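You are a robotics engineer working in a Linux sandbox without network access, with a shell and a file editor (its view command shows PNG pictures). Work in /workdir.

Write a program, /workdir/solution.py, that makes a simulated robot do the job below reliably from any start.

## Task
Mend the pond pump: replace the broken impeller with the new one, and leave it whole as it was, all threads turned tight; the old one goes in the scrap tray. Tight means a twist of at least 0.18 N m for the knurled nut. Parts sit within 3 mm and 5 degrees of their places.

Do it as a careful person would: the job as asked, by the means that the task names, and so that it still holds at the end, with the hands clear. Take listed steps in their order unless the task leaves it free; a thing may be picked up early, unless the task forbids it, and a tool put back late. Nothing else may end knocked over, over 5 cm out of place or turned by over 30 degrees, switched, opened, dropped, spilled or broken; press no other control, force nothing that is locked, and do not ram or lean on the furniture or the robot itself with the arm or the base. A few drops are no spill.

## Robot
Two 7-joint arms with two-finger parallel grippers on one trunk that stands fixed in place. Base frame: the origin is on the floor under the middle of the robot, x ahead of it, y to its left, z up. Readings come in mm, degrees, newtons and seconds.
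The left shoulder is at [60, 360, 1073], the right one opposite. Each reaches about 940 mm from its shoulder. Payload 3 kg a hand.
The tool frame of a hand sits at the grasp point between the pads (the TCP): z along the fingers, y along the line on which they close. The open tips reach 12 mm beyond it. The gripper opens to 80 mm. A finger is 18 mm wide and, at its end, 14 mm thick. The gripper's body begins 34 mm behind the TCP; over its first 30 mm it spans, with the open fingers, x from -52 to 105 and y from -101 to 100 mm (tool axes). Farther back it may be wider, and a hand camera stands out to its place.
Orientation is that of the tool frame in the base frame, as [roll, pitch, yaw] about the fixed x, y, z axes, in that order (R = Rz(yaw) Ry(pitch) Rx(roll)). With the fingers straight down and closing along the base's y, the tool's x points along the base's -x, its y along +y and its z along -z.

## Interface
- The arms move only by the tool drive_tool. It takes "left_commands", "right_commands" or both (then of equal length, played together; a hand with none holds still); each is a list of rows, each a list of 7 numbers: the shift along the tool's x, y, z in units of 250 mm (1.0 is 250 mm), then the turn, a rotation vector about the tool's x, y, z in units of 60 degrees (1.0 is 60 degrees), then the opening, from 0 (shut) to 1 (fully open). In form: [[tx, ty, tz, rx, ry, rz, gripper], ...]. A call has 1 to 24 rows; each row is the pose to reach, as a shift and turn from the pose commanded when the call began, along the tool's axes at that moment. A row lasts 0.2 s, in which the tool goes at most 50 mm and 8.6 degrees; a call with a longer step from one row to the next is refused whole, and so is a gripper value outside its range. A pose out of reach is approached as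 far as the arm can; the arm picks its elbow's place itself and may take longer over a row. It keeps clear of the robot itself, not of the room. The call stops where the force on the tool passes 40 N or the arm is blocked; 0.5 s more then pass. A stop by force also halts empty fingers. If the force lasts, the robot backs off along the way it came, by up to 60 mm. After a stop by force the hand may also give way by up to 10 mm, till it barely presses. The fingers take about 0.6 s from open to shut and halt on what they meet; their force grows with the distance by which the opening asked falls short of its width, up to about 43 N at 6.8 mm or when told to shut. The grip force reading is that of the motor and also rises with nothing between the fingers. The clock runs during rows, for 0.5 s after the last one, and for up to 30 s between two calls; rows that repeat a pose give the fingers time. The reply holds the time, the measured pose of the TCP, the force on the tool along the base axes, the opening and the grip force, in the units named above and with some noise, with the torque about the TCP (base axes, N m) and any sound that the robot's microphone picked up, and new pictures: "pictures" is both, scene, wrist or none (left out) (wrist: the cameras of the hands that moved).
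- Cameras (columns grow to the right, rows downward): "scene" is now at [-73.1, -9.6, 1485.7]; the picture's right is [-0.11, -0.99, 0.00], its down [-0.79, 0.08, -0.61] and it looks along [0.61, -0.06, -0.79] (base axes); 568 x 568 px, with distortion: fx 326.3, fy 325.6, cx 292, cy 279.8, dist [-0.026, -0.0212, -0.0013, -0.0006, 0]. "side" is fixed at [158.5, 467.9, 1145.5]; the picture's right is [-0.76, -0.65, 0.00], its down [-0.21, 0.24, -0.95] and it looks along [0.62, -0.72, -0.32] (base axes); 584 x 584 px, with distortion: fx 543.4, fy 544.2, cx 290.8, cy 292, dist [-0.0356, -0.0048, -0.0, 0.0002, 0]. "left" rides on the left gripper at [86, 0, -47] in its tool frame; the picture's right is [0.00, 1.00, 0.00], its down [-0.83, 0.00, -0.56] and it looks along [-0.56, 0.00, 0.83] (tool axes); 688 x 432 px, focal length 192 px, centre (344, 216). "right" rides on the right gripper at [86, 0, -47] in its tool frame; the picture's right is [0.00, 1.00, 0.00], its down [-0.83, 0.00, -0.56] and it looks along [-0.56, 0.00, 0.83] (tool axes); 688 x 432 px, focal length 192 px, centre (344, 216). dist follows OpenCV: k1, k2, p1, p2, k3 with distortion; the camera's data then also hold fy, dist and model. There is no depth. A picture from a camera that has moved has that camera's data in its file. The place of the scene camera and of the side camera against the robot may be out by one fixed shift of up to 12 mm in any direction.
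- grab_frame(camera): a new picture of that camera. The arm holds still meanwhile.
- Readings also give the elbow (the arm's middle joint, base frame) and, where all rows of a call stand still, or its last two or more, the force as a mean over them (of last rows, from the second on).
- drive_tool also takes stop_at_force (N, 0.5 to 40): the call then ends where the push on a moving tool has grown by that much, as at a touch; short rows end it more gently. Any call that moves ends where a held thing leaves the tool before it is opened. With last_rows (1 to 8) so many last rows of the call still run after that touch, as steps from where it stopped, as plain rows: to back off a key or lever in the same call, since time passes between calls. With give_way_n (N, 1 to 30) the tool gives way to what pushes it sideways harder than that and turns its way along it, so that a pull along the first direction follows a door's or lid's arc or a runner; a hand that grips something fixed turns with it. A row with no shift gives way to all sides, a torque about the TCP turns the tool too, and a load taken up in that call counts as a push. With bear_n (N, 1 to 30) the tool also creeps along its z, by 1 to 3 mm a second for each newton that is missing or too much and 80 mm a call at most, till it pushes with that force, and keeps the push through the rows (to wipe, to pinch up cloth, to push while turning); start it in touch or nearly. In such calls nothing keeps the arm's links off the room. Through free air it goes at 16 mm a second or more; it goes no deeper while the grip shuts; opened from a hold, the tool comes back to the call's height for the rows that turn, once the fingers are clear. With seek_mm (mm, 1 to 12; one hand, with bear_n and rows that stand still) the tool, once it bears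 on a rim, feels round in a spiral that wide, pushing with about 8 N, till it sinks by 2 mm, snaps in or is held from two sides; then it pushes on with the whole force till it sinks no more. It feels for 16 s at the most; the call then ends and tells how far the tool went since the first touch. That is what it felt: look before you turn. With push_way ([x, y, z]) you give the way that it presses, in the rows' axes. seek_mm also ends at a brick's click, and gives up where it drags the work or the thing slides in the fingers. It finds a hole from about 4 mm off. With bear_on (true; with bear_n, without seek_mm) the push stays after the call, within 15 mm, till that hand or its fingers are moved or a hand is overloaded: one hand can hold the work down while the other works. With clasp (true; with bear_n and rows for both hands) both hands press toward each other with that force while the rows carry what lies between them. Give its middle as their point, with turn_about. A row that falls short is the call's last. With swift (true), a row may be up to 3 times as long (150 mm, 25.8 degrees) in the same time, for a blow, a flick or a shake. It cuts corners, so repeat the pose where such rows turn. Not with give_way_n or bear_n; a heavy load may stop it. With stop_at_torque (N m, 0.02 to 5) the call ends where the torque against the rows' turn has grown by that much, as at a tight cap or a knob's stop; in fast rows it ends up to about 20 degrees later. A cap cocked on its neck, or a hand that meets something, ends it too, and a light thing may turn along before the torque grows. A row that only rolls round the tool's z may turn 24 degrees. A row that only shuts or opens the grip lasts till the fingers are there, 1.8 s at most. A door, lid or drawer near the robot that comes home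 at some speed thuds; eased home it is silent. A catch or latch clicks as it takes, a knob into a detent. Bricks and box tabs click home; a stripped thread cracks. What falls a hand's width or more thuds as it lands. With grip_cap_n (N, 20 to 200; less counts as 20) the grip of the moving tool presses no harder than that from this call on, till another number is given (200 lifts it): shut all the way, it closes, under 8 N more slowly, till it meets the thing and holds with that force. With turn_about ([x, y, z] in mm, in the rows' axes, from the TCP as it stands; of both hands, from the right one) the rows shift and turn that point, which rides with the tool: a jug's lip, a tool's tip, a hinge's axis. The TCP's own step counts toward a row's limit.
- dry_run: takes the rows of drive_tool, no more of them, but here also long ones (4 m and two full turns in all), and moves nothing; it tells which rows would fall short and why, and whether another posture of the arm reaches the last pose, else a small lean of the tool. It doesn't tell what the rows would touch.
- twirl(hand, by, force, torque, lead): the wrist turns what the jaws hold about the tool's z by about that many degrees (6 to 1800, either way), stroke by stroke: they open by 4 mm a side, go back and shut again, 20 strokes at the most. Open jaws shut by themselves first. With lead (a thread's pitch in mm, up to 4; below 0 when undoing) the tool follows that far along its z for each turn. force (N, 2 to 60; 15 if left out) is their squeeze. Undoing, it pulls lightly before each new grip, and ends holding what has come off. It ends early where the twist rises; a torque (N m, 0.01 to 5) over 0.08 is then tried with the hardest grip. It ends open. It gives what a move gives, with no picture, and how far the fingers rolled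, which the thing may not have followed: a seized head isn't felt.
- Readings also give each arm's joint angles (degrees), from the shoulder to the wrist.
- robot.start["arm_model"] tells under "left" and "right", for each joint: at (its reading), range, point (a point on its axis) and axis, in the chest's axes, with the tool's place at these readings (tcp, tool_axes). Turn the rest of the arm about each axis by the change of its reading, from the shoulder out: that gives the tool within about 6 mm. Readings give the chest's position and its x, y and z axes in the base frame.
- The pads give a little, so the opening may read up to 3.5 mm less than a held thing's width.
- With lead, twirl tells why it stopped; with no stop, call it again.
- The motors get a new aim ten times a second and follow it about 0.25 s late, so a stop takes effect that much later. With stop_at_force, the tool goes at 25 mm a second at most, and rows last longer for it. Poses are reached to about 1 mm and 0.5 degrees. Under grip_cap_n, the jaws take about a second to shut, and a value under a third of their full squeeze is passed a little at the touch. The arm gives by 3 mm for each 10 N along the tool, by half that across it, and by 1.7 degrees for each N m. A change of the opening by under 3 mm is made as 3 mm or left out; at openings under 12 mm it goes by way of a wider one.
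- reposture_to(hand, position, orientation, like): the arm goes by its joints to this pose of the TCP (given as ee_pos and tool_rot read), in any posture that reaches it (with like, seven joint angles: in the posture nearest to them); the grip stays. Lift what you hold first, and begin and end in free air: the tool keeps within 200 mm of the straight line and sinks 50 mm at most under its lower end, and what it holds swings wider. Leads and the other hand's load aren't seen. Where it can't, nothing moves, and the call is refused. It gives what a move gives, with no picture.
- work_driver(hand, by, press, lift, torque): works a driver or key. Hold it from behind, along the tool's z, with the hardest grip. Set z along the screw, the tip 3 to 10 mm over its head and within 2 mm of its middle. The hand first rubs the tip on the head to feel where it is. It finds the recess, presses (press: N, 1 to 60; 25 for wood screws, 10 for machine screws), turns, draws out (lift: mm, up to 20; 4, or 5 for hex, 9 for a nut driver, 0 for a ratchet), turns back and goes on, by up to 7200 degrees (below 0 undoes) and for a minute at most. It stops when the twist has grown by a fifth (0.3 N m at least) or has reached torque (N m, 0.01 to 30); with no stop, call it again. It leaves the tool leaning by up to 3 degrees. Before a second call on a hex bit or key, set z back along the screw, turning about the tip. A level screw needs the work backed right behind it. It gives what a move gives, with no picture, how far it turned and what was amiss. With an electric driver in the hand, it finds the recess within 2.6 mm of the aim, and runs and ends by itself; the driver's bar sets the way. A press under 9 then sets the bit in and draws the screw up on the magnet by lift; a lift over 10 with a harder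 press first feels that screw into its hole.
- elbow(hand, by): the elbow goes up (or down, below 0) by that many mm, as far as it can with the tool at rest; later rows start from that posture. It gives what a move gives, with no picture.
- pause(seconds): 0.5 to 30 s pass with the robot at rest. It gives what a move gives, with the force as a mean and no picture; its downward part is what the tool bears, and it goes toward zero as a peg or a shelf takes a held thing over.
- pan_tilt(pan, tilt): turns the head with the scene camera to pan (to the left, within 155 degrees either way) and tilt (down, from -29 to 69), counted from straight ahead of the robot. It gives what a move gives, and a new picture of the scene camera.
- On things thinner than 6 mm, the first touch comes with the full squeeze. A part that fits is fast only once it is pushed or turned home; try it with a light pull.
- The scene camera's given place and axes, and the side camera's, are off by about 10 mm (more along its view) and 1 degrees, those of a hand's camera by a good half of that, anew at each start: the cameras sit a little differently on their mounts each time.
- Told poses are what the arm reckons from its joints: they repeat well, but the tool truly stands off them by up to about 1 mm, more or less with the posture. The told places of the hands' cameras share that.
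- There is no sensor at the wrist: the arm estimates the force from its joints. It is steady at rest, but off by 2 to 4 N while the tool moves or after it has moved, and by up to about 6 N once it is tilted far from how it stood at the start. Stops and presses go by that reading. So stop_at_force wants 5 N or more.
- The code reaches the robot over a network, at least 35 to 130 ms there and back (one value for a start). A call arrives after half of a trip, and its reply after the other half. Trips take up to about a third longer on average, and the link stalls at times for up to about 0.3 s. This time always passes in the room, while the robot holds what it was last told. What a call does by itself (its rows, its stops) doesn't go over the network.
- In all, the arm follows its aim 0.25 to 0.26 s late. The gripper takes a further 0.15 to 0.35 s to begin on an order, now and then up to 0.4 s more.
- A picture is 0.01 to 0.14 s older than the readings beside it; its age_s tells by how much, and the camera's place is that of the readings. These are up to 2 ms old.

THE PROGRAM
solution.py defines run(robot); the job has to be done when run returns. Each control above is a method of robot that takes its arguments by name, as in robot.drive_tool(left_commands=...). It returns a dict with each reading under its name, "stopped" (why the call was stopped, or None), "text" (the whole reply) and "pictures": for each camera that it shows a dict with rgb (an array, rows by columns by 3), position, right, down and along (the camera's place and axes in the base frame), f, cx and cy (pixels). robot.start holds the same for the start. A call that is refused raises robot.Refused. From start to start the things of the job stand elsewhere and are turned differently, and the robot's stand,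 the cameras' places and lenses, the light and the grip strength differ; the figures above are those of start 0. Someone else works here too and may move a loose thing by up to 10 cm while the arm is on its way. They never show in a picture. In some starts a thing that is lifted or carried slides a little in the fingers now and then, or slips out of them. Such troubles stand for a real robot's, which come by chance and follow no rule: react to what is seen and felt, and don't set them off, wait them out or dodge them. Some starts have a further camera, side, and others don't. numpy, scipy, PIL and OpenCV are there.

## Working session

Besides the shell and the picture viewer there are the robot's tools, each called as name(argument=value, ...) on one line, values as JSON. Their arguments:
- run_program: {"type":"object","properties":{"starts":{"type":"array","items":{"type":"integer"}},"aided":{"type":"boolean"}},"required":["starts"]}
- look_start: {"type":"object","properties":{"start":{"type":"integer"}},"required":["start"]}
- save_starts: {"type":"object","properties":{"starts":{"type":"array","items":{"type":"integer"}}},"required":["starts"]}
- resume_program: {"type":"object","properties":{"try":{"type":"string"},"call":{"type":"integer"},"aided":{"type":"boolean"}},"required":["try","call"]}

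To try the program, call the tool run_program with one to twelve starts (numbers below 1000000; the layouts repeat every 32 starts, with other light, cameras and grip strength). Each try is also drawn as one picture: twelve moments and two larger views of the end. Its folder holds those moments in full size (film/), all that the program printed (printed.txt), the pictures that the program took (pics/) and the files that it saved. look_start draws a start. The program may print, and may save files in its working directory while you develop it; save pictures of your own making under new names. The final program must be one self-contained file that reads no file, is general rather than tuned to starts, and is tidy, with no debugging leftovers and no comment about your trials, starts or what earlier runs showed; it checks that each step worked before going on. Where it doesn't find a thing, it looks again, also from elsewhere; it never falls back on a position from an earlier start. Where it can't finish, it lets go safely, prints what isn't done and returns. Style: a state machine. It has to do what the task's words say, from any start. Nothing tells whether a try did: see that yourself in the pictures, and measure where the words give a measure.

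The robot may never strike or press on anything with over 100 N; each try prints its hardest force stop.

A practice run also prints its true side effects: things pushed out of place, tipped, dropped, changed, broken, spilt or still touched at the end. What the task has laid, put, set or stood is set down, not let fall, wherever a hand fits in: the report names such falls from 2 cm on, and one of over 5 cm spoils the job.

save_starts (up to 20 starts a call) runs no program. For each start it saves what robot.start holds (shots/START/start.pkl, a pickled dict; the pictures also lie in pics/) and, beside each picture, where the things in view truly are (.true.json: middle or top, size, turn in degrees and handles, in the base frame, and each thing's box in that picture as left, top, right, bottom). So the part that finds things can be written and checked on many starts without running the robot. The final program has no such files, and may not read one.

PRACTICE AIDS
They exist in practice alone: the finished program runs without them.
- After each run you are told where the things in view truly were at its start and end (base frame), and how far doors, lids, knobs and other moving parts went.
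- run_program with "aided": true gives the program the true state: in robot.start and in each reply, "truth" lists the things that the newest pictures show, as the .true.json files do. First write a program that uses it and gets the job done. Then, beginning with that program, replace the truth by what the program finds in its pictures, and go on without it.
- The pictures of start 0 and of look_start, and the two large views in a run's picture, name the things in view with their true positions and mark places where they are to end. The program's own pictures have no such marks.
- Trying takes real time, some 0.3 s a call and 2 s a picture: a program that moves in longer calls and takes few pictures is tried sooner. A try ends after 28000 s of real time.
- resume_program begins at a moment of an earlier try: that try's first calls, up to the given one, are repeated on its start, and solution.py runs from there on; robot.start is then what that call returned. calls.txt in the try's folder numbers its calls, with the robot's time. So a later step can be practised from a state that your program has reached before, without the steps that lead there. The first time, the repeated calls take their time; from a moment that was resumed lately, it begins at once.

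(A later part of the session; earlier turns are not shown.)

```bash
cd /workdir && cat src/b_vision.py
```

```text
# ---------------------------------------------------------------- seeing

SCATTER = np.random.default_rng(0).normal(size=(120, 5))
TUMBLE = np.random.default_rng(0).uniform(size=(6000, 5))


def blur(image, sigma):
    return cv2.GaussianBlur(image, (0, 0), sigma)


def sample(image, pixels):
    """An image's values at pixels of any array shape; zero outside it."""
    flat = pixels.reshape(-1, 2).astype(np.float32)
    block = np.resize(flat, (len(flat) // 1024 + 1, 1024, 2))
    values = cv2.remap(image, block, None, cv2.INTER_LINEAR)
    return values.reshape(block.size // 2, -1)[:len(flat)].reshape(pixels.shape[:-1] + image.shape[2:])


class View:
    """A hand camera's picture, with the camera's place, its edges and its colours."""

    FINGER_TIPS = np.array([0.0, 31.0, 92.0])   # in the camera's told axes

    def __init__(self, picture, mount=None):
        self.focal = picture['f']
        self.centre = np.array([picture['cx'], picture['cy']]) - 0.5
        self.told_place = np.array(picture['position'], float)
        axes = np.stack([picture['right'], picture['down'], picture['along']], 1)
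        self.told_axes = Rotation.from_matrix(axes)
        self.remount(np.zeros(6) if mount is None else mount)

        rgb = blur(np.asarray(picture['rgb'], np.float32), 0.8)
        low, high = np.percentile(rgb.min(2), (75, 92))
        self.rgb = rgb / rgb[(rgb.min(2) >= low) & (rgb.min(2) <= high)].mean(0)
        shades = np.sqrt(self.rgb + 0.15)
        crisp = 1.3 * shades - 0.9 * blur(shades, 3)   # soft shadows are no edges
        self.down, self.right = np.gradient(crisp, axis=(0, 1))
        xx, yy, xy = [(a * b).mean(2) for a, b in
                      ((self.right, self.right), (self.down, self.down), (self.right, self.down))]
        self.grain = 2.5 * np.sqrt(np.percentile(xx + yy, 35))
        self.busy = np.sqrt(blur(xx + yy, 1.5))
        strength = self.busy ** 2 + self.grain ** 2
        # edges by their doubled angle, whichever side is the darker, and by their signed slope
        self.edges = np.dstack([(xx - yy) / strength, 2 * xy / strength,
                                self.right.mean(2) / np.sqrt(strength), self.down.mean(2) / np.sqrt(strength)])
        self.soft_edges = blur(self.edges, 1.3)

    def remount(self, mount):
        """Allow for the camera's shift and turn on its mount."""
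        self.place = self.told_place + self.told_axes.apply(mount[:3])
        self.axes = (self.told_axes * Rotation.from_rotvec(mount[3:], degrees=True)).as_matrix()
        self.last_row = self.pixel(self.told_place + self.told_axes.apply(self.FINGER_TIPS))[1]

    def pixel(self, points):
        local = (points - self.place) @ self.axes
        return local[..., :2] / np.maximum(local[..., 2:], 1.0) * self.focal + self.centre

    def ground(self, pixels, z):
        """Where the rays through pixels meet the level z."""
        ray = joined((pixels - self.centre) / self.focal, 1.0) @ self.axes.T
        return self.place[:2] + ray[..., :2] * (z - self.place[2]) / np.minimum(ray[..., 2:], -1e-3)

    def tinted(self, tint):
        """Mask of the pixels that have a named look."""
        red, green, blue = colours = np.moveaxis(blur(self.rgb, 1.0) + 0.04, 2, 0)
        darkest, brightest = colours.min(0), colours.max(0)
        return {'green': ndimage.grey_closing((green > 1.25 * red) & (green > 1.15 * blue), 51),
                'blue': (blue > 1.7 * red) & (blue > 1.45 * green),
                'red': (red > 1.9 * green) & (red > 1.9 * blue),
                'brown': (red > 1.25 * blue) & (red < 2.1 * green) & (red > green) & (blue < 0.55),
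                'bare': (self.busy < 0.03) & (darkest > 0.4) & (brightest < 1.4 * darkest),
                'dark': (np.maximum(red, green) < 0.4),
                'grey': (blur(red - 1.6 * blue, 3) < 0) & (blur(blue, 3) > 0.14),
                'glinting': (ndimage.maximum_filter(self.busy, 9) > 0.025) & (blur(blue, 3) > 0.14)}[tint]


@dataclass(frozen=True)
class Ring:
    """A circular edge of a figure."""
    radius: float
    height: float
    samples: int
    darker: int = 0    # 1 for a hole, which is darker inside than outside
    faint: float = 0   # the angle to either side of its near point where it is unclear while it stands upright


class Figure:
    """How a round thing looks, and the means to find it in pictures.

    Its stance is x, y, z of the middle of its underside, the bearing that
    its axis tilts toward, and that tilt.
    """

    def __init__(self, tint, anchor, drums, rings, rests=(0,), ribs=0, colour=None):
        self.tint, self.anchor = tint, anchor   # its look at this height on its axis
        self.colour = colour or tint            # its look there from a side where it mirrors nothing
        self.drums = drums                      # radius, bottom, top, samples on each flank
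        self.rests = rests                      # tilts at which it can lie on a level top
        points = []                             # radius, bearing, height, darker inside, faint, flank
        for ring in rings:
            angles = np.linspace(-180, 180, 2 * ring.samples + 1)[1::2]
            points += [(ring.radius, angle, ring.height, ring.darker, abs(angle) < ring.faint, 0) for angle in angles]
        for radius, bottom, top, samples in drums:
            for height in np.linspace(bottom, top, samples + 2)[1:-1]:
                points += [(radius, 0, height, 0, 0, flank) for flank in (-1, 1)]
        for flank in np.linspace(-0.6, 0.6, ribs):   # the last drum may be ribbed
            points.append((drums[-1][0], 0, np.mean(drums[-1][1:3]), 0, 0, flank))
        self.radius, self.angle, self.height, self.darker, self.faint, self.flank = np.array(points, float).T
        self.rib = self.flank % 1 != 0

    def middle(self, stance):
        return stance[..., :3] + self.anchor * axis_of(stance)

    def about(self, middle, turn, tilt):
        """Its stance with its middle at a point."""
        return drawn_back(joined(middle, turn, tilt), -self.anchor)

    def rest_height(self, tilt):
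        cos, sin = cos_sin(tilt)
        return np.max([radius * abs(sin) - z * cos for radius, *ends, _ in self.drums for z in ends], 0)

    def outline(self, view, stance):
        """Pixels on its edges, their outward normals, and which of them are in sight."""
        foot, axis = stance[..., None, :3], axis_of(stance)[..., None, :]
        eye_up = ((view.place - foot) * axis).sum(-1)
        front = view.place - foot - eye_up[..., None] * axis
        eye_out = norm(front) + 1e-6
        front = front / eye_out[..., None]
        side = np.cross(axis, front)
        angle = np.radians(self.angle) + self.flank * np.arccos(np.minimum(self.radius / eye_out, 1))
        cos, sin = np.cos(angle), np.sin(angle)
        outward = cos[..., None] * front + sin[..., None] * side
        points = foot + self.radius[:, None] * outward + self.height[:, None] * axis
        pixels = view.pixel(points)
        along = view.pixel(points + np.where(self.flank[:, None], axis, np.cross(axis, outward))) - pixels
        normals = along[..., ::-1] * (1, -1) / (norm(along)[..., None] + 1e-9)
        normals *= np.sign(((view.pixel(points + outward) - pixels) * normals).sum(-1, keepdims=True))

        seen = (pixels > 2).all(-1) & (pixels < (2 * view.centre[0] - 2, view.last_row)).all(-1)
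        seen &= (self.flank == 0) | (eye_out > self.radius + 1.3 * abs(eye_up) * self.rib)
        seen &= (self.darker == 0) | (abs(eye_up - self.height) > 0.5 * eye_out)
        seen &= (self.faint == 0) | (axis[..., 2] < 0.5)
        x, y = self.radius * cos, self.radius * sin
        nearest = (self.radius ** 2 - x * eye_out) / ((eye_out - x) ** 2 + y ** 2 + 1e-9)
        for radius, bottom, top, _ in self.drums:
            ends = [np.clip((z - self.height) / (eye_up - self.height + 1e-6), 0, 1)
                    for z in (bottom + 0.01, top - 0.01)]
            share = np.clip(nearest, np.minimum(*ends), np.maximum(*ends))
            passes = np.hypot(x + share * (eye_out - x), y - share * y)
            seen &= (ends[0] == ends[1]) | (passes > radius - 1e-4)
        return pixels, normals, seen

    def score(self, view, stance, soft=False, share=0.45):
        """How well the picture's edges follow at least a share of its outline: 1 at best, 0 by chance."""
        pixels, normals, seen = self.outline(view, stance)
        edges = sample(view.soft_edges if soft else view.edges, pixels)
        x, y = np.moveaxis(normals, -1, 0)
        either = edges[..., 0] * (x * x - y * y) + edges[..., 1] * 2 * x * y
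        signed = edges[..., 2] * x + edges[..., 3] * y
        votes = np.where(self.darker, self.darker * signed, either).clip(-1, 1)
        return (votes * seen).sum(-1) / np.maximum(seen.sum(-1), share * np.sum(self.rib + self.faint == 0))

    def match(self, view, stance, span):
        """The picture's edge points near its outline, with their normals scaled by trust."""
        pixels, normals, seen = self.outline(view, stance)
        steps = np.arange(-span, span + 0.1, 0.25)
        trail = pixels[:, None] + normals[:, None] * steps[:, None]
        slope = (sample(view.right, trail) * normals[:, None, :1]
                 + sample(view.down, trail) * normals[:, None, 1:])
        slope = np.where(self.darker[:, None], self.darker[:, None] * slope.mean(2), norm(slope) / 3 ** 0.5)
        slope = ndimage.gaussian_filter1d(slope, 2, axis=1, mode='nearest')
        peaks = slope[:, 1:-1] * (slope[:, 1:-1] > np.maximum(slope[:, :-2], slope[:, 2:]))
        best = (peaks * np.exp(-(steps[1:-1] / span) ** 2)).argmax(1)
        rows = np.arange(len(pixels))
        trust = (seen & ~self.rib) * np.clip(peaks[rows, best] / (2 * view.grain), 0, 1)
        return trail[rows, best + 1], normals * trust[:, None]

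    def misfits(self, views, stance, matches):
        return np.concatenate([((self.outline(view, stance)[0] - found) * normals).sum(-1)
                               for view, (found, normals) in zip(views, matches)])

    def refine(self, views, stance, leeway):
        """Fit a stance to the edges in views; `leeway` tells how far each of its numbers may be off."""
        leeway, change = np.array(leeway, float), np.zeros(5)
        for spread, soft in ((0.6, True), (0.35, True), (0.2, False), (0.12, False)):
            trials = change + spread * SCATTER * (leeway > 0)
            scores = sum(self.score(view, stance + trials * leeway, soft) for view in views)
            change = trials[np.argsort(scores)[-3:]].mean(0)
        for span in (2.0, 1.75):
            matches = [self.match(view, stance + change * leeway, span) for view in views]
            change = solve(lambda c: self.misfits(views, stance + c * leeway, matches), change)
        return stance + change * leeway

    def find(self, view, near, within, floors, tilts=(0,), odds=None, leeway=(3, 3, 0, 15, 0)):
        """Stances on any of some levels that fit the picture, each with its score, the best first.

        `odds` tells, for places of its middle and of an eye, how likely it is to be seen there.
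        """
        pixels = 2.0 * np.argwhere(view.tinted(self.tint)[:int(view.last_row):2, ::2])[:, ::-1]
        stances, scores, found = [], [], []
        for floor, tilt in product(floors, tilts):
            z = floor + self.rest_height(tilt) + self.anchor * cos_sin(tilt)[0]
            middles = joined(view.ground(pixels, z), z)
            middles = middles[norm(middles[:, :2] - near) < within]
            weights = odds(middles, view.place) if odds else np.ones(len(middles))
            batches = np.array_split(np.flatnonzero(weights), len(middles) // 1000 + 1)
            for turn, batch in product(range(0, 360, 20 if tilt % 180 else 360), batches):
                stances.append(self.about(middles[batch], turn, tilt))
                scores.append(self.score(view, stances[-1], soft=True) * weights[batch] ** 2)
        stances, scores = np.concatenate(stances), np.concatenate(scores)
        while len(found) < 6 and scores.max(initial=0) > 0.15:
            stance = stances[scores.argmax()]
            alike = norm(stances[:, :3] - stance[:3]) + 15 * norm(axis_of(stances) - axis_of(stance)) < 9
            scores[alike | (scores < 0.5 * scores.max())] = 0
            scores[norm(self.middle(stances) - self.middle(stance)) < 20] *= 0.92   # give other places their turn
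            stance = self.refine([view], stance, leeway)
            found.append((float(self.score(view, stance)), stance))
        return best_first(found)

    def confirm(self, view, stance, within):
        """Like find, at and near a known stance. One view cannot tell a leaning thing's stance anew."""
        leaning = stance[4] != 0
        there = self.refine([view], stance, (3, 3, 0, 10 * leaning, 0))
        nearby = [] if leaning else self.find(view, stance[:2], within, [stance[2]])
        return best_first([(self.score(view, there, share=0.15 if leaning else 0.45), there), *nearby])

    def find_roughly(self, view, near, within, z):
        """Like find, for a camera whose place on its mount is not known yet."""
        return self.find(view, near, within, z + np.arange(-32, 33, 8), leeway=(4, 4, 4, 0, 0))

    def hunt(self, views, near, within, floors, odds):
        """Like find, but in several views, also between the levels, and lying or leaning in any way."""
        def fit_best(trials, weight):
            stance = trials[sum(self.score(view, trials, soft=True) for view in views).argmax()]
            stance = self.refine(views, stance, (2, 2, 2, 8, 8 if stance[4] % 180 else 0))
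            scores = sorted(self.score(view, stance) for view in views)
            coloured = any(sample(masks[view], view.pixel(self.middle(stance))) for view in views)
            if not coloured or stance[2] - self.rest_height(stance[4]) < TABLE - 3:
                weight *= 0.7
            inside = self.middle(stance) - 6 * UP
            return weight * odds(inside, inside) * np.mean(scores + scores[1:]), stance   # the worst view counts half

        masks = {view: view.tinted(self.colour).astype(np.float32) for view in views}
        found, middles = [], []
        for view in views:
            for _, stance in self.find(view, near, within, floors, self.rests, odds):
                ray = self.middle(stance) - view.place
                rises = np.arange(TABLE, DECK + 45, 1.5) + self.rest_height(stance[4]) - stance[2]
                found.append(fit_best(stance + rises[:, None] * joined(ray / ray[2], 0, 0), 1))
        for _, stance in best_first(found):
            if all(norm(self.middle(stance) - other) > 5 for other in middles):
                middles.append(self.middle(stance))
        for middle in middles[:3]:
            turns, tilts = (TUMBLE[:, 3:] * (360, self.rests[-1])).T
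            found.append(fit_best(self.about(middle + 9 * (TUMBLE[:, :3] - 0.5), turns, tilts), 0.95))
        for _, stance in best_first(found)[:1] if 180 in self.rests else ():   # end for end, it looks much the same
            other_end = drawn_back(stance, sum(max(self.drums)[1:3]))[:3]
            found.append(fit_best(joined([other_end], stance[3] + 180, 180 - stance[4]), 0.95))
        return best_first(found)


def best_first(found):
    return sorted((entry for entry in found if entry[0] > 0), key=lambda entry: -entry[0])


def solve(misfits, guess, rounds=2):
    """Robust least squares for numbers scaled so that their likely size is 1."""
    unit = np.eye(len(guess))
    for _ in range(rounds):
        base = misfits(guess)
        slopes = np.stack([misfits(guess + 0.01 * step) - base for step in unit], 1) / 0.01
        change = 0 * guess
        for _ in range(8):
            rest = base + slopes @ change
            scale = max(0.7, 1.5 * abs(rest).sum() / (np.count_nonzero(rest) + 1))
            weighted = slopes.T / (1 + (rest / scale) ** 2)
            change = -np.linalg.solve(weighted @ slopes + 0.5 * unit, weighted @ base + 0.5 * guess)
        guess = guess + change
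    return guess


def find_turn(views, middle, features):
    """The bearing of three features (figure, height) on the stud circle, and their mean score."""
    turns = np.arange(0, 360, 0.2)
    scores = np.mean([figure.score(view, joined(middle + STUD_CIRCLE * heading(turns + 120 * k), z, 0, 0))
                      for view in views for k, (figure, z) in enumerate(features)], 0)
    scores = ndimage.gaussian_filter1d(scores, 2.5, mode='wrap')
    return turns[scores.argmax()], scores.max()


def find_mount(figure, sightings, stance, doubt):
    """A camera's shift and turn on its mount, from views of one upright thing and its stance in each.

    The thing truly has the given stance, give or take `doubt` sideways.
    """
    views, stances = zip(*sightings)
    start = np.r_[np.zeros(6), stance]
    leeway, change = np.array([5, 5, 8, 0.6, 0.6, 0.6, doubt, doubt, 0, 0, 0]), np.zeros(11)

    def misfits(change):
        numbers = start + change * leeway
        for view in views:
            view.remount(numbers[:6])
        return figure.misfits(views, numbers[6:], matches)

    for _ in range(3):
        matches = [figure.match(view, seen, 2.5) for view, seen in zip(views, stances)]
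        change = solve(misfits, change, rounds=5)
        misfits(change)
        stances = [(start + change * leeway)[6:]] * len(views)
    if np.mean([figure.score(view, stances[0]) for view in views]) < 0.5:
        raise Setback('the views of the pump do not agree')
    return (change * leeway)[:6], stances[0]


class TableMap:
    """Where the table top is, and where it is bare."""

    CELL = 4.0
    GRID = np.stack(np.meshgrid(np.arange(250, 1100, CELL), np.arange(-900, 1000, CELL)), -1)

    def __init__(self, view, pump):
        patches, _ = ndimage.label(self.from_above(view, 'bare', TABLE))
        nearby = patches[(norm(self.GRID - pump) < 220) & (patches > 0)]
        if len(nearby) < 1500:
            raise Setback('the table is not to be seen')
        bare = (patches == np.bincount(nearby).argmax()).astype(np.uint8)
        top = cv2.fillConvexPoly(np.zeros_like(bare), cv2.convexHull(cv2.findNonZero(bare)), 1)
        self.room = self.CELL * ndimage.distance_transform_edt(bare)
        self.inland = self.CELL * (ndimage.distance_transform_edt(top) - ndimage.distance_transform_edt(1 - top))

    def add(self, view):
        """Take in the wide bare patches that a further view shows close by."""
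        close = norm(self.GRID - view.place[:2]) < 1.5 * (view.place[2] - TABLE)
        patches, _ = ndimage.label(self.from_above(view, 'bare', TABLE) & close & (self.inland > 0))
        wide = (patches > 0) & (np.bincount(patches.ravel())[patches] > 1000)
        self.room = self.CELL * ndimage.distance_transform_edt(wide | (self.room > 0))

    def from_above(self, view, tint, z):
        mask = view.tinted(tint)[:int(view.last_row)].astype(np.float32)
        return sample(mask, view.pixel(joined(self.GRID, z))) > 0.5

    def at(self, layer, xy):
        return sample(layer, (xy - self.GRID[0, 0]) / self.CELL)

    def ashore(self, xy):
        """The place next to xy that is away from the table's edges, where walls may be."""
        places = self.GRID[self.inland > 50]
        return xy if self.at(self.inland, xy) > 50 else places[norm(places - xy).argmin()]

    def find_tray(self, view):
        """The middle of the red tray, or None."""
        red = ndimage.binary_closing(self.from_above(view, 'red', TABLE + 18) & (self.inland > 10), iterations=2)
        outlines, _ = cv2.findContours(red.astype(np.uint8), cv2.RETR_EXTERNAL, cv2.CHAIN_APPROX_NONE)
        for outline in sorted(outlines, key=cv2.contourArea, reverse=True):
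            middle, sides, _ = cv2.minAreaRect(outline)
            inside = cv2.fillConvexPoly(np.zeros(red.shape, np.uint8), cv2.convexHull(outline), 1)
            if 90 < min(sides) * self.CELL and max(sides) * self.CELL < 210 and red[inside > 0].mean() > 0.5:
                return self.GRID[0, 0] + self.CELL * np.array(middle)
        return None


# ---------------------------------------------------------------- the parts

CAGE_ASKEW = 156   # its tilt when it lies on its knob and the edge of its top
CAGE_LOOK = Figure('green', 45, [(68.7, 0, 50.5, 4), (15.8, 50.5, 74, 4)],
                   [Ring(68.7, 50.5, 90, faint=60), Ring(15.8, 74, 16), Ring(65.3, 0, 6),
                    Ring(68.7, 0, 48, faint=180), Ring(68.7, 12, 60, faint=180)],
                   rests=(0, 15, 35, 90, CAGE_ASKEW, 180))
COVER_LOOK = Figure('dark', 32, [(63.7, 0, 5.7, 0), (15, 5.7, 32, 3)],
                    [Ring(63.7, 5.7, 60), Ring(15, 32, 16), Ring(10.6, 32, 30, darker=1)], rests=(0, 15, 35))
HOUSING_LOOK = Figure('dark', 70, [(64.1, 0, 69.7, 0)],
                      [Ring(64.1, 69.7, 60), Ring(32.5, 70.4, 50), Ring(28.5, 70.4, 20)])
NUT_LOOK = Figure('glinting', 12, [(7, 0, 7, 2), (12.5, 7, 16.6, 4)],
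                  [Ring(12.5, 16.6, 28), Ring(12.5, 7, 16), Ring(7, 0, 12), Ring(7, 7, 12),
                   Ring(3, 17, 16, darker=1), Ring(3, 0, 12, darker=1)],
                  rests=(0, 47, 90, 180), ribs=12, colour='grey')
NEW_LOOK, OLD_LOOK = (Figure(tint, 55, [(10, 0, 35, 8), (23, 35, 37, 0), (7, 37, 67, 8)],
                             [Ring(10, 0, 16), Ring(23, 37, 36), Ring(7, 67, 16)], rests=(0, 70, 125))
                      for tint in ('blue', 'brown'))
STUD_LOOK = Figure('glinting', 8, [(3, 0, 10.4, 6)], [Ring(2.5, 11, 12), Ring(3.5, 0, 12)])
HOLE_LOOK = Figure('dark', 0, [], [Ring(3.7, 0, 16, darker=1)])


@dataclass(frozen=True)
class Shape:
    """Measures for handling a round part; heights count from its underside."""
    radius: float
    height: float
    grip: float        # height of the TCP in a grip from above
    hold: float        # height of the point to take it by when it lies over
    width: float       # finger gap in a grip
    opening: float     # finger gap for coming and going
    seat: float        # where its underside lies in the whole pump
    lead_in: float     # how far over its seat it first can touch
    tipping: tuple     # the tilts beyond which it falls on its side, and on its head
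    span: float = 0    # finger gap that takes it in however it lies, if there is one
    aside: float = 0   # distance of the grip from its axis

    def trouble(self, tilt):
        """The cost of letting it go at a tilt."""
        return 4 * tilt + 300 * np.searchsorted(self.tipping, tilt)


CAGE = Shape(70, 75, 71, 68, 31, 56, TABLE + 62, 42, (55, 115))
CAGE_RIM = replace(CAGE, hold=4, width=2, opening=30, aside=67)   # for taking it when it lies on its head
COVER = Shape(64, 32, 24, 24, 29, 44, DECK, 21, (40,))
NUT = Shape(13, 17, 18, 12, 25, 33, DECK + 6, 11, (25, 108), 37)
IMPELLER = Shape(23, 68, 64, 62, 13, 34, TABLE + 22, 48, (9,), 80)


@dataclass(eq=False)
class Part:
    """What is known of one part."""
    name: str
    shape: Shape
    figure: Figure
    where: str = 'pump'        # pump, table, hand, tray or lost
    stance: np.ndarray = None
    spot: np.ndarray = None    # the place on the table that is kept free for it

    def __post_init__(self):
        self.stance = np.array([0, 0, self.shape.seat, 0, 0], float)

    def moved_to(self, stance):
        """Take on a measured stance; a nearly plumb axis counts as plumb."""
        axis = axis_of(stance)
        tilt = np.degrees(np.arccos(axis[2]))
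        plumb = 180.0 * round(tilt / 180)
        self.stance = joined(stance[:3], bearing(axis), tilt if abs(tilt - plumb) > 6 else plumb)

    @property
    def handle(self):
        return CAGE_RIM if self.shape is CAGE and self.stance[4] > CAGE.tipping[1] else self.shape

    @property
    def xy(self):
        return self.figure.middle(self.stance)[:2]

    @property
    def floor(self):
        return self.stance[2] - self.figure.rest_height(self.stance[4])

    def bulk(self, stance):
        """Upright cylinders (x, y, radius, top) that enclose it at a stance."""
        cos, sin = np.abs(cos_sin(stance[4]))
        for radius, bottom, top, _ in self.figure.drums:
            x, y, z = stance[:3] + (bottom + top) / 2 * axis_of(stance)
            half = (top - bottom) / 2
            yield x, y, np.hypot(radius, half * sin) + 1, z + half * cos + radius * sin + 1
```

```bash
cd /workdir && sed -n 1,480p src/c_job.py
```

```text
# ---------------------------------------------------------------- planning

@dataclass
class Move:
    """One way to take a part from where it is to another place."""
    cost: float
    arm: Arm = None
    grip: np.ndarray = None     # the hand's pose for taking it
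    opening: float = None
    rough: bool = False         # a lying part is pinched anyhow, just to shift it
    leave: np.ndarray = None    # the hand's pose for leaving it
    stance: np.ndarray = None   # the part's stance then

    def __lt__(self, other):
        return self.cost < other.cost


def hand_points(poses, opening):
    """Points on the gripper's fingers, body, camera and wrist at each pose."""
    half, across = opening / 2, np.linspace(-101, 101, 13)
    finger = [(half, FINGER_TIP), (half + 14, FINGER_TIP), (half + 16, -4), (half + 28, -21)]
    fingers = [(x, side * y, z) for x in (-9, 9) for side in (-1, 1) for y, z in finger]
    body = [*product((-22, 0, 22), across, [-34]), *product((-32, 32), across[::2], (-70, -105))]
    outline = [(-52, -82), (-52, -40), (52, -70), (72, -52), (93, -43), (106, -60)]
    fittings = [(x, y, z) for y in (-17, 17) for x, z in outline]
    wrist = product((-55, 55), (-45, 0, 45), (-150, -200, -290))
    return poses[:, None, :3] + np.array([*fingers, *body, *fittings, *wrist]) @ tool_axes(poses).inv().as_matrix()


class Scene:
    """What stands where, and the choice of places and grips among it."""

    def __init__(self):
        self.cage = Part('strainer cage', CAGE, CAGE_LOOK)
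        self.cover = Part('pump cover', COVER, COVER_LOOK)
        self.nuts = [Part('knurled nut', NUT, NUT_LOOK) for _ in range(3)]
        self.old = Part('broken impeller', IMPELLER, OLD_LOOK)
        self.new = Part('new impeller', IMPELLER, NEW_LOOK, 'lost')
        self.parts = [self.cage, self.cover, *self.nuts, self.old, self.new]
        self.table = self.tray = None
        self.pump = self.home = self.bench = None   # where the pump is, belongs and is worked on
        self.stud_turn, self.home_turn = 0.0, None
        self.fitter = None                          # the arm that works on the pump
        self.bumps = []                             # things felt but not seen
        self.bad_poses = []                         # poses of the hand that did not work

    def seat_of(self, part):
        """A part's stance in the whole pump."""
        xy = self.pump
        if part.shape is NUT:
            xy = xy + STUD_CIRCLE * heading(self.stud_turn + 120 * self.nuts.index(part))
        return joined(xy, part.shape.seat, self.stud_turn, 0)

    def move_pump(self, xy):
        self.pump = xy
        for part in self.parts:
            if part.where == 'pump':
                part.stance = raised(self.seat_of(part), part.stance[2] - part.shape.seat)

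    def pump_look(self):
        """The figure that the pump shows from above, and the height of its underside."""
        for part in (self.cage, self.cover):
            if part.where == 'pump':
                return part.figure, part.stance[2]
        return HOUSING_LOOK, TABLE

    def pump_track(self):
        return np.vstack([self.pump, np.linspace(self.home, self.bench, 4)])

    def in_the_way(self, part):
        """Whether a part lies against the pump, in its path, on the tray or on the place kept for the cover."""
        needed = [(xy, 95) for xy in self.pump_track()]
        if part is not self.old:
            needed.append((self.tray, 50))
        if part is not self.cover and self.cover.spot is not None:
            needed.append((self.cover.spot, COVER.radius + 8))
        return any(norm(xy - part.xy) < radius + part.shape.radius for xy, radius in needed)

    def things(self, but=None, planned=False):
        """What stands on the table (or is planned to), as upright cylinders.

        Each is x, y, radius, top, and whether it is solid or only has something somewhere in it.
        """
        solid = [(*self.seat_of(nut)[:2], 4, STUD_TOP) for nut in self.nuts]
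        vague = self.bumps + ([] if self.tray is None else [(*self.tray, 80, CLUTTER)])
        for xy in self.pump_track() if planned else [self.pump]:
            solid += [(*xy, 70, DECK - 7), (*xy, 65, DECK + 25 * planned)]
            vague += [(*xy, 100, DECK - 15)]
        for part in self.parts:
            if part is not but and part.where in ('pump', 'table', 'tray'):
                solid += part.bulk(part.stance)
            if part is not but and planned and part.spot is not None:
                in_passing = part.shape is IMPELLER   # it needs its place, but only for a moment
                solid += part.bulk(joined(part.spot, TABLE - part.shape.height * in_passing, 0, 0))
        return np.vstack([joined(solid, 1), joined(vague, 0)])

    def odds(self, part, points, eye):
        """How likely the middle of a lost part is to be seen at points.

        It does not float, it is not in or behind a known thing, and it is likeliest where the table was bare.
        """
        things, xy, z = self.things(), points[..., :2], points[..., 2]
        below = norm(xy[..., None, :] - things[:, :2]) < things[:, 2] + part.shape.height
        highest = np.where(below, things[:, 3], TABLE).max(-1, initial=CLUTTER) + part.figure.anchor + 10
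        possible = (self.table.at(self.table.inland, xy) > 0) & (z < highest)
        for twin in self.parts:
            if twin.figure is part.figure and twin.where != 'lost':
                possible = possible & (norm(xy - twin.xy) > 16)
        for share in np.linspace(0, 0.6, 16):
            at = (points + share * (eye - points))[..., None, :]
            depth = np.minimum(things[:, 2] - norm(at[..., :2] - things[:, :2]), things[:, 3] - at[..., 2])
            possible = possible & (depth * things[:, 4] < 4.5).all(-1)
        return possible * np.where((self.table.at(self.table.room, xy) > 8) & (z < TABLE + part.shape.height), 1.15, 1)

    def effort(self, arm, poses, opening, things):
        """How awkward each pose of the open hand is; infinite if the hand cannot get there."""
        low, high = arm.yaw_range(poses[:, :2])
        wound, lean = abs(poses[:, 3] - (low + high) / 2), abs(poses[:, 4])
        effort = lean * (0.8 + lean / 200) + 0.15 * np.maximum(wound - 90, 0)
        for bad in self.bad_poses:
            effort += np.maximum(120 - norm((poses - bad) * (1, 1, 0, 2, 3)), 0)
        points = hand_points(poses, opening)
        possible = arm.reaches(poses) & (wound <= (high - low) / 2) & (points[..., 2].min(1) > TABLE + 0.5)
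        abreast = joined(poses[:, None, :1], points[..., 1])   # a wall may stand beside the table
        overhang = -self.table.at(self.table.inland, abreast).min(1)
        effort += 8 * np.maximum(overhang - 45, 0)
        possible &= overhang < 85
        effort[~possible] = np.inf
        points = points[possible]
        beside = norm(points[..., None, :2] - things[:, :2]) - things[:, 2]
        gaps = np.maximum(beside, 2 * (points[..., None, 2] - things[:, 3])).min(1)
        from_clutter = np.maximum(self.table.at(self.table.room, points[..., :2]), 2 * (points[..., 2] - CLUTTER))
        effort[possible] += 3 * np.clip(18 - joined(gaps, from_clutter.min(1)), 0, 30).sum(1)
        effort[possible] += np.where((gaps * things[:, 4] < -1.5).any(1), np.inf, 0)
        return effort

    def grips(self, part, stance, leans, rough=False):
        """The poses that take a part at a stance; unless rough, the fingers close across its axis."""
        shape, (turn, tilt) = part.handle if stance[4] else part.shape, stance[3:]
        aligned = tilt % 180 and not rough
        spacing = 180 if aligned else 30 if part is self.cover else 15
        attitudes = np.array(list(product(turn % spacing + np.arange(-360, 360, spacing), leans)))
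        point = stance[:3] + (shape.height / 2 if rough else shape.hold if tilt else shape.grip) * axis_of(stance)
        poses = np.vstack([joined(point + aside * joined(heading(attitudes[:, 0] + 90), 0), *attitudes.T)
                           for aside in {shape.aside, -shape.aside}])
        lowest = stance[2] - part.figure.rest_height(tilt) + tip_depth(poses[:, 4]) + 1
        if aligned:
            return drawn_back(poses, np.maximum(lowest - point[2], 0)[:, None] / axis_of(poses)[:, 2:])
        poses = drawn_back(poses, 9 * rough)   # a rough grip is with the very tips
        poses[:, 2] = lowest if rough else np.maximum(point[2], lowest)
        return poses

    def plan(self, arm, part, goal, may_lean=True):
        """The handiest move of a part to a stance, or to as upright a stance there as can be had."""
        shape, tilt, best = part.handle, part.stance[4], Move(np.inf)
        leans = np.arange(-48, 61, 4) if tilt or may_lean else [0]
        for rough in (False, True) if tilt and shape.span and goal[2] == TABLE else (False,):
            grips, opening = self.grips(part, part.stance, leans, rough), shape.span if rough else shape.opening
            swing = norm(grips[:, 3:] - arm.aim[3:])
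            costs = self.effort(arm, grips, opening, self.things(part)) + 0.03 * swing + 6 * (swing > 5)
            costs += rough * (100 + shape.trouble(tilt))
            for k in np.argsort(costs):
                if costs[k] < best.cost:
                    move = Move(costs[k], arm, grips[k], opening, rough)
                    best = min(best, self.plan_leave(part, move, goal, best.cost))
        return best

    def plan_leave(self, part, move, goal, limit=np.inf):
        """Complete a move, whose grip is chosen, in the handiest way that costs less than a limit."""
        shape, grip, (turn, tilt) = part.shape, move.grip, part.stance[3:]
        as_it_was = wrap(goal[3] - turn) if part is self.cage and goal[2] == CAGE.seat else 0
        spins, tilts = as_it_was + np.arange(-180, 181, 30), {*np.arange(0, max(tilt - 40, 1), 4), tilt}
        if part is self.cover and goal[2] == DECK:
            spins = wrap(goal[3] - turn, 120) + (np.zeros(1) if part.where == 'pump' else np.arange(-240, 241, 120))
        if move.rough or part is self.old:
            tilts = {tilt}
        if part.handle.aside:   # from any other tilt it would tumble away
            tilts = {88, CAGE_ASKEW}
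        spin, left = np.array(list(product(spins, tilts))).T
        side = np.sign(grip[4] - 10 if tilt == 180 else cos_sin(grip[3] - turn)[0])
        stances = joined(goal[:2], goal[2] + part.figure.rest_height(left),
                         spin + np.where(left < tilt, grip[3] + 90 * (1 - side), turn), left)
        stances[:, :2] -= part.shape.height / 2 * axis_of(stances)[:, :2]
        leaves = joined(np.zeros(3), grip[3] + spin, grip[4] - side * (tilt - left))
        foot = tool_axes(grip).inv().apply(part.stance[:3] - grip[:3])
        leaves[:, :3] = stances[:, :3] - tool_axes(leaves).apply(foot)
        costs = move.cost + (0.15 if shape.span else 0.4) * abs(spin - as_it_was)
        costs += shape.trouble(left) * (not move.rough)
        costs[(costs >= limit) | (leaves[:, 4] < -48) | (leaves[:, 4] > 60)] = np.inf
        worthy = costs < np.inf
        if worthy.any():
            costs[worthy] += self.effort(move.arm, leaves[worthy], move.opening, self.things(part))
        lying = (costs < limit) & (left > shape.tipping[0]) & (part is not self.old)
        if lying.any():   # it will have to be taken again
            again = joined(goal[:2], goal[2] + 17, self.fitter.unwound(goal[:2], stances[lying, 3]), 36)
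            costs[lying] += np.minimum(self.effort(self.fitter, again, shape.opening, self.things(part)), 200)
        k = costs.argmin()
        return replace(move, cost=costs[k], leave=leaves[k], stance=stances[k])

    def free_spots(self, part, also=None, toward=None, away=None):
        """Yield a part's stance at clear places in the fitter's reach, the best first. The last is kept for it.

        With `also`, that arm has to reach them too, on the part's way from or to `toward`.
        With `away`, they leave room for the hand round that place.
        """
        def effort_at(other, xy):
            poses = self.grips(other, joined(xy, TABLE, 0, 0), [0])
            return self.effort(self.fitter, poses, other.shape.opening, self.things(other, planned=True)).min()

        shape, table = part.shape, self.table
        spots = table.GRID[::2, ::2][table.room[::2, ::2] > max(shape.radius, 30)]
        poses = joined(spots, TABLE + shape.grip, 0, 0)
        things = self.things(part, planned=True)
        room = (norm(spots[:, None] - things[:, :2]) - things[:, 2]).min(1) - shape.radius
        bare, inland = table.at(table.room, spots), table.at(table.inland, spots)
        cost = norm(spots - (self.bench if part.spot is None else part.spot))
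        wanted = 120 if part.stance[4] else 40   # setting a part upright takes more room
        cost += 3 * np.maximum(wanted - room, 0) + 3 * np.maximum(wanted - bare, 0)
        cost += 12 * np.maximum(shape.radius + 12 - bare, 0)
        cost += 1.5 * np.maximum(130 - inland, 0) + 1.5 * np.maximum(60 - self.fitter.slack(poses), 0)
        if also:
            cost += 4 * np.maximum(20 - also.slack(poses), 0)
        if toward is not None:
            cost += 0.3 * norm(spots - toward)
        usable = (room > 12) & (inland > 35) & (self.fitter.slack(poses) > 10)
        if away is not None:
            usable &= norm(spots - away) > 150 + shape.radius
        others = [(p, p.xy if p.spot is None else p.spot) for p in self.parts
                  if p is not part and (p.where == 'table' or p.spot is not None)]
        part.spot = None
        others = [(p, xy, effort_at(p, xy)) for p, xy in others]
        for bearable, k in product((15, 90, 300), np.argsort(cost)):
            part.spot = spots[k]
            if usable[k] and all(effort_at(p, xy) <= max(before, bearable) + 1
                                 for p, xy, before in [(part, part.spot, 0)] + others if norm(xy - part.spot) < 220):
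                usable &= norm(spots - part.spot) > 60
                yield joined(part.spot, TABLE, 0, 0)
        part.spot = None

    def free_spot(self, part, also=None, toward=None):
        stance = next(self.free_spots(part, also, toward), None)
        if stance is None:
            raise Setback(f'there is no free place for the {part.name}')
        return stance

    def plan_places(self, arms):
        """Choose where the pump is worked on and where its parts wait."""
        fitter, z = self.fitter, TABLE + IMPELLER.grip
        outward = heading(fitter.outward(self.pump))
        farthest_nut = joined(self.pump + STUD_CIRCLE * outward, NUT.seat + NUT.grip, 0, 0)
        short = 20 - fitter.slack(farthest_nut)
        self.bench = self.pump - (short if short > 8 else 0) * outward
        for part in self.parts:
            part.spot = None
        self.free_spot(self.cover)
        for part, far_end in ((self.old, self.tray), (self.new, self.new.xy)):
            there = joined(far_end, z, 0, 0)
            if fitter.slack(there) < 0:
                self.free_spot(part, max(arms, key=lambda arm: arm.slack(there)), far_end)
        for part in (*self.nuts, self.cage):
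            self.free_spot(part)

    def safe_levels(self, poses, opening, load=None, load_foot=None):
        """For each pose of the hand, the least height at which it and its load clear everything."""
        points, things = hand_points(poses, opening), self.things()
        margins = np.full(points.shape[1], 16.0)
        if load:
            underside = poses[:, :3] + tool_axes(poses).apply(load_foot) - (load.stance[2] - load.floor + 4) * UP
            points = np.concatenate([points, underside[:, None]], 1)
            margins = np.r_[margins, 10 + load.shape.radius]
        near = norm(points[..., None, :2] - things[:, :2]) - things[:, 2] < margins[:, None]
        tops = np.where(near, things[:, 3], TABLE).max(-1)
        if self.table:
            unknown = (self.table.at(self.table.room, points[..., :2]) < margins - 8)
            tops = np.maximum(tops, CLUTTER * unknown)
        return poses[:, 2] + (tops + 10 - points[..., 2]).max(-1)


# ---------------------------------------------------------------- looking and handling

class Worker(Scene):
    """The skills that the job is made of."""

    SURE = 0.49    # the least score at which a figure counts as seen
    LIKELY = 0.3   # a score that is worth a closer look

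    def __init__(self, robot):
        super().__init__()
        self.robot = robot
        self.arms = [Arm(robot, 'left'), Arm(robot, 'right')]
        self.arm = None                # the arm now at work; the other rests
        self.held = self.move = None   # the part in the hand, and the move that it is on
        self.held_foot = np.zeros(3)   # the middle of the held part's underside, in tool axes
        self.early_touch = 0.0         # how much too early it touched down at the last try

    # ---- getting about

    def use(self, arm):
        if arm is not self.arm:
            self.rest()
            self.arm = arm
            arm.unwind(arm.ready)
        elif arm.contorted:
            self.travel(arm.ready)
            arm.unwind(arm.ready)
        if arm.mount is None and arm is not self.fitter:
            self.calibrate(doubt=1)

    def rest(self):
        if self.arm:
            self.travel(self.arm.ready)
            self.arm.unwind(self.arm.resting)
            self.arm = None

    def travel(self, goal, picture=False):
        """Rise, cross over and sink to a pose, at the end by feel where it is tight.

        A load is kept as low as it can be.
        """
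        def levels_along(poses):
            return self.safe_levels(poses, max(arm.opening, arm.gap), self.held, self.held_foot)

        arm = self.arm
        shortfall = levels_along(goal[None])[0] - goal[2]
        tight = shortfall > 3
        above = raised(goal, shortfall * tight)
        stations = [arm.aim, above]
        if norm(np.delete(goal - arm.aim, 2)) > 9:
            steps = len(line(arm.aim, raised(goal, arm.aim[2] - goal[2]), 25))
            track = np.linspace(arm.aim, goal, steps + 1)
            spun = np.minimum(abs(track[:, 3] - arm.aim[3]), abs(track[:, 3] - goal[3]))
            track[:, 4] *= np.clip(1.5 - spun / 30, 0, 1)   # a leaning hand would swing wide in a long spin
            track = arm.drawn_in(track)
            levels = levels_along(track)
            if self.held:
                levels = ndimage.maximum_filter1d(levels, 3) + (25 if np.ptp(track[:, 4]) > 2 else 0)
                track[:, 2] = np.minimum(np.maximum.accumulate(levels), np.maximum.accumulate(levels[::-1])[::-1])
                stations[1:1] = track
            else:
                stations[1:1] = self.empty_way(goal, max(levels.max() + 8, TABLE + 105))
        path = [arm.drawn_in(row) for a, b in zip(stations, stations[1:]) for row in line(a, b)]
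        if tight:
            stopped = arm.play(path + [above]) or arm.creep(goal) or arm.play([goal] * 2, picture)
        else:
            stopped = arm.play(path + [goal] * (1 + picture), picture)
        self.check_hold()
        if stopped or norm(arm.pose - goal) > 8:
            arm.take_stock()
            self.bad_poses.append(goal)
            raise Setback(f'the {arm.side} hand did not get through')

    def empty_way(self, goal, level):
        """Stations for the empty hand, which spins fastest upright and on the spot."""
        arm = self.arm
        first, last = (raised(pose, max(level - pose[2], 0)) for pose in (arm.aim, goal))
        if abs(goal[3] - first[3]) < 50:
            return [first, last]
        lows, highs = zip(arm.yaw_range(first[:2]), arm.yaw_range(goal[:2]))
        place = joined(arm.nearest_to(first[:2], first[2] + abs(first[4])), first[2] + abs(first[4]))
        yaw = np.clip(goal[3], max(lows) - 8, min(highs) + 8)
        return [first, joined(place, first[3], 0), joined(place, yaw, 0), last]

    # ---- looking

    def look(self, pose):
        arm = self.arm
        self.travel(pose, picture=True)
        arm.reckon()
        view = View(arm.reply['pictures'][arm.side], arm.mount)
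        if self.table and arm.mount is not None:
            self.table.add(view)
        return view

    def look_round(self, xy, z, turns=(0,)):
        """Views from over a place, or from as near as the arm gets, with the hand turned in some ways."""
        arm = self.arm
        arm.opening = 80.0
        xy = arm.nearest_to(self.table.ashore(xy) if self.table else xy, z)
        poses = joined(xy, z, np.sort(arm.outward(xy) + arm.sign * np.array(turns)), 0)
        poses[:, 2] = max(z, *self.safe_levels(poses, arm.opening) + 6)
        return [self.look(pose) for pose in (poses if arm.aim[3] < poses[:, 3].mean() else poses[::-1])]

    def calibrate(self, doubt):
        """Learn how the hand camera sits on its mount, by looking at the pump from all round."""
        arm, (figure, z) = self.arm, self.pump_look()
        station = arm.nearest_to(self.pump, DECK + 180)
        height = DECK + 112 + 0.35 * norm(station - self.pump)
        aside = 60 * heading(arm.outward(station) + 90)
        sightings = []
        for xy, rise, turns in ((station + aside, 50, [0]), (station - aside, 50, [0]), (station, 0, ALL_ROUND)):
            for view in self.look_round(xy, height + rise, turns):
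                found = figure.find_roughly(view, self.pump, 65, z)
                if found and found[0][0] > self.SURE:
                    sightings.append((view, found[0][1]))
        if len(sightings) < 3:
            raise Setback('the pump is not to be seen')
        arm.mount, stance = find_mount(figure, sightings, joined(self.pump, z, 0, 0), doubt)
        self.move_pump(stance[:2])

    def look_at_pump(self, turns=(0,)):
        """Measure the pump's middle and the bearing of its studs afresh."""
        self.use(self.fitter)
        figure, z = self.pump_look()
        close = DECK + (110 if figure is CAGE_LOOK else 75)
        for rise in (0, 0, 100, 0, 200, 0, 0):
            views = self.look_round(self.pump, close + rise, (0,) if rise else turns)
            found = figure.confirm(views[-1], joined(self.pump, z, 0, 0), 40 + 1.5 * rise)
            if not found or found[0][0] < self.SURE:
                continue
            middle = figure.refine(views, found[0][1], (1, 1, 0, 0, 0))[:2]
            settled = not rise and norm(middle - self.pump) < 15
            if settled and figure is not CAGE_LOOK:
                features = [(NUT_LOOK, nut.stance[2]) if nut.where == 'pump' else (STUD_LOOK, NUT.seat)
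                            for nut in self.nuts]
                self.stud_turn += wrap(find_turn(views, middle, features)[0] - self.stud_turn, 120)
            self.move_pump(middle)
            if settled:
                return
        raise Setback('the pump is not to be seen')

    def measure_pump(self):
        self.look_at_pump(ALL_ROUND)

    def look_at_tray(self):
        for height in (190, 300):
            tray = self.table.find_tray(self.look_round(self.tray, TABLE + height)[0])
            if tray is not None:
                self.tray = tray
                return
        raise Setback('the tray is not to be seen')

    def sight(self, part, view):
        """Confirm a part near its known stance, and take its exact place from the view."""
        if part.where == 'pump' and part.shape is IMPELLER:
            found = HOUSING_LOOK.confirm(view, joined(self.pump, TABLE, 0, 0), 20)
        else:
            found = part.figure.confirm(view, part.stance, 20)
        found = [stance for score, stance in found
                 if score > min(self.LIKELY + 0.02 * norm(stance[:2] - part.stance[:2]), self.SURE)]
        if not found:
            self.bad_poses.append(self.arm.aim)
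            expected = part.xy
            if part.where == 'pump':
                self.look_at_pump()
            if norm(part.xy - expected) < 5:
                part.where = 'lost'
            raise Setback(f'the {part.name} is not where it was')
        stance = found[0]
        if part is self.cover and part.where != 'pump' and not stance[4]:
            stance[3] = find_turn([view], stance[:2], [(HOLE_LOOK, stance[2] + 6)] * 3)[0]
        elif not stance[4] % 180:
            stance[3] = part.stance[3]
        part.stance = joined(stance[:2], part.stance[2], *stance[3:])
        if part.where == 'pump' and part.shape is not NUT:
            self.move_pump(part.xy)

    def scan(self, part, xy, z, within, turns):
        """Look round from over a place. Returns the stances that the part might have near it, with their scores."""
        there = joined(xy, DECK, 0, 0)
        self.use(max(self.arms, key=lambda arm: min(arm.slack(there), 0) + 110 * (arm is self.arm)))
        views = self.look_round(xy, z - 0.4 * min(self.arm.slack(there), 0), turns)
        return part.figure.hunt(views, xy, within, {TABLE, DECK, part.shape.seat}, partial(self.odds, part))

    def examine(self, part, stance):
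        """Look closely from all round at what may be a lost part. Returns whether it is that."""
        top = max(cylinder[3] for cylinder in part.bulk(stance))
        found = self.scan(part, part.figure.middle(stance)[:2], top + 65, 60, ALL_ROUND)
        if found and found[0][0] > self.SURE:
            self.note_stance(part, found[0][1])
        return part.where != 'lost'

    def locate(self, part):
        """Search for a lost part, ever wider round its last place."""
        things, examined = self.things(), []
        ground = things[norm(things[:, :2] - part.xy) < things[:, 2] + 70, 3].max(initial=TABLE)
        ring = [part.xy + distance * heading(angle) for distance in (200, 400) for angle in (90, 270, 180, 0)]
        places = [(part.xy, min(ground + part.shape.height, TABLE + 125) + 75, 180), (part.xy, TABLE + 240, 400)]
        places += [(xy, TABLE + 200, 300) for xy in ring if self.table.at(self.table.inland, xy) > 100]
```

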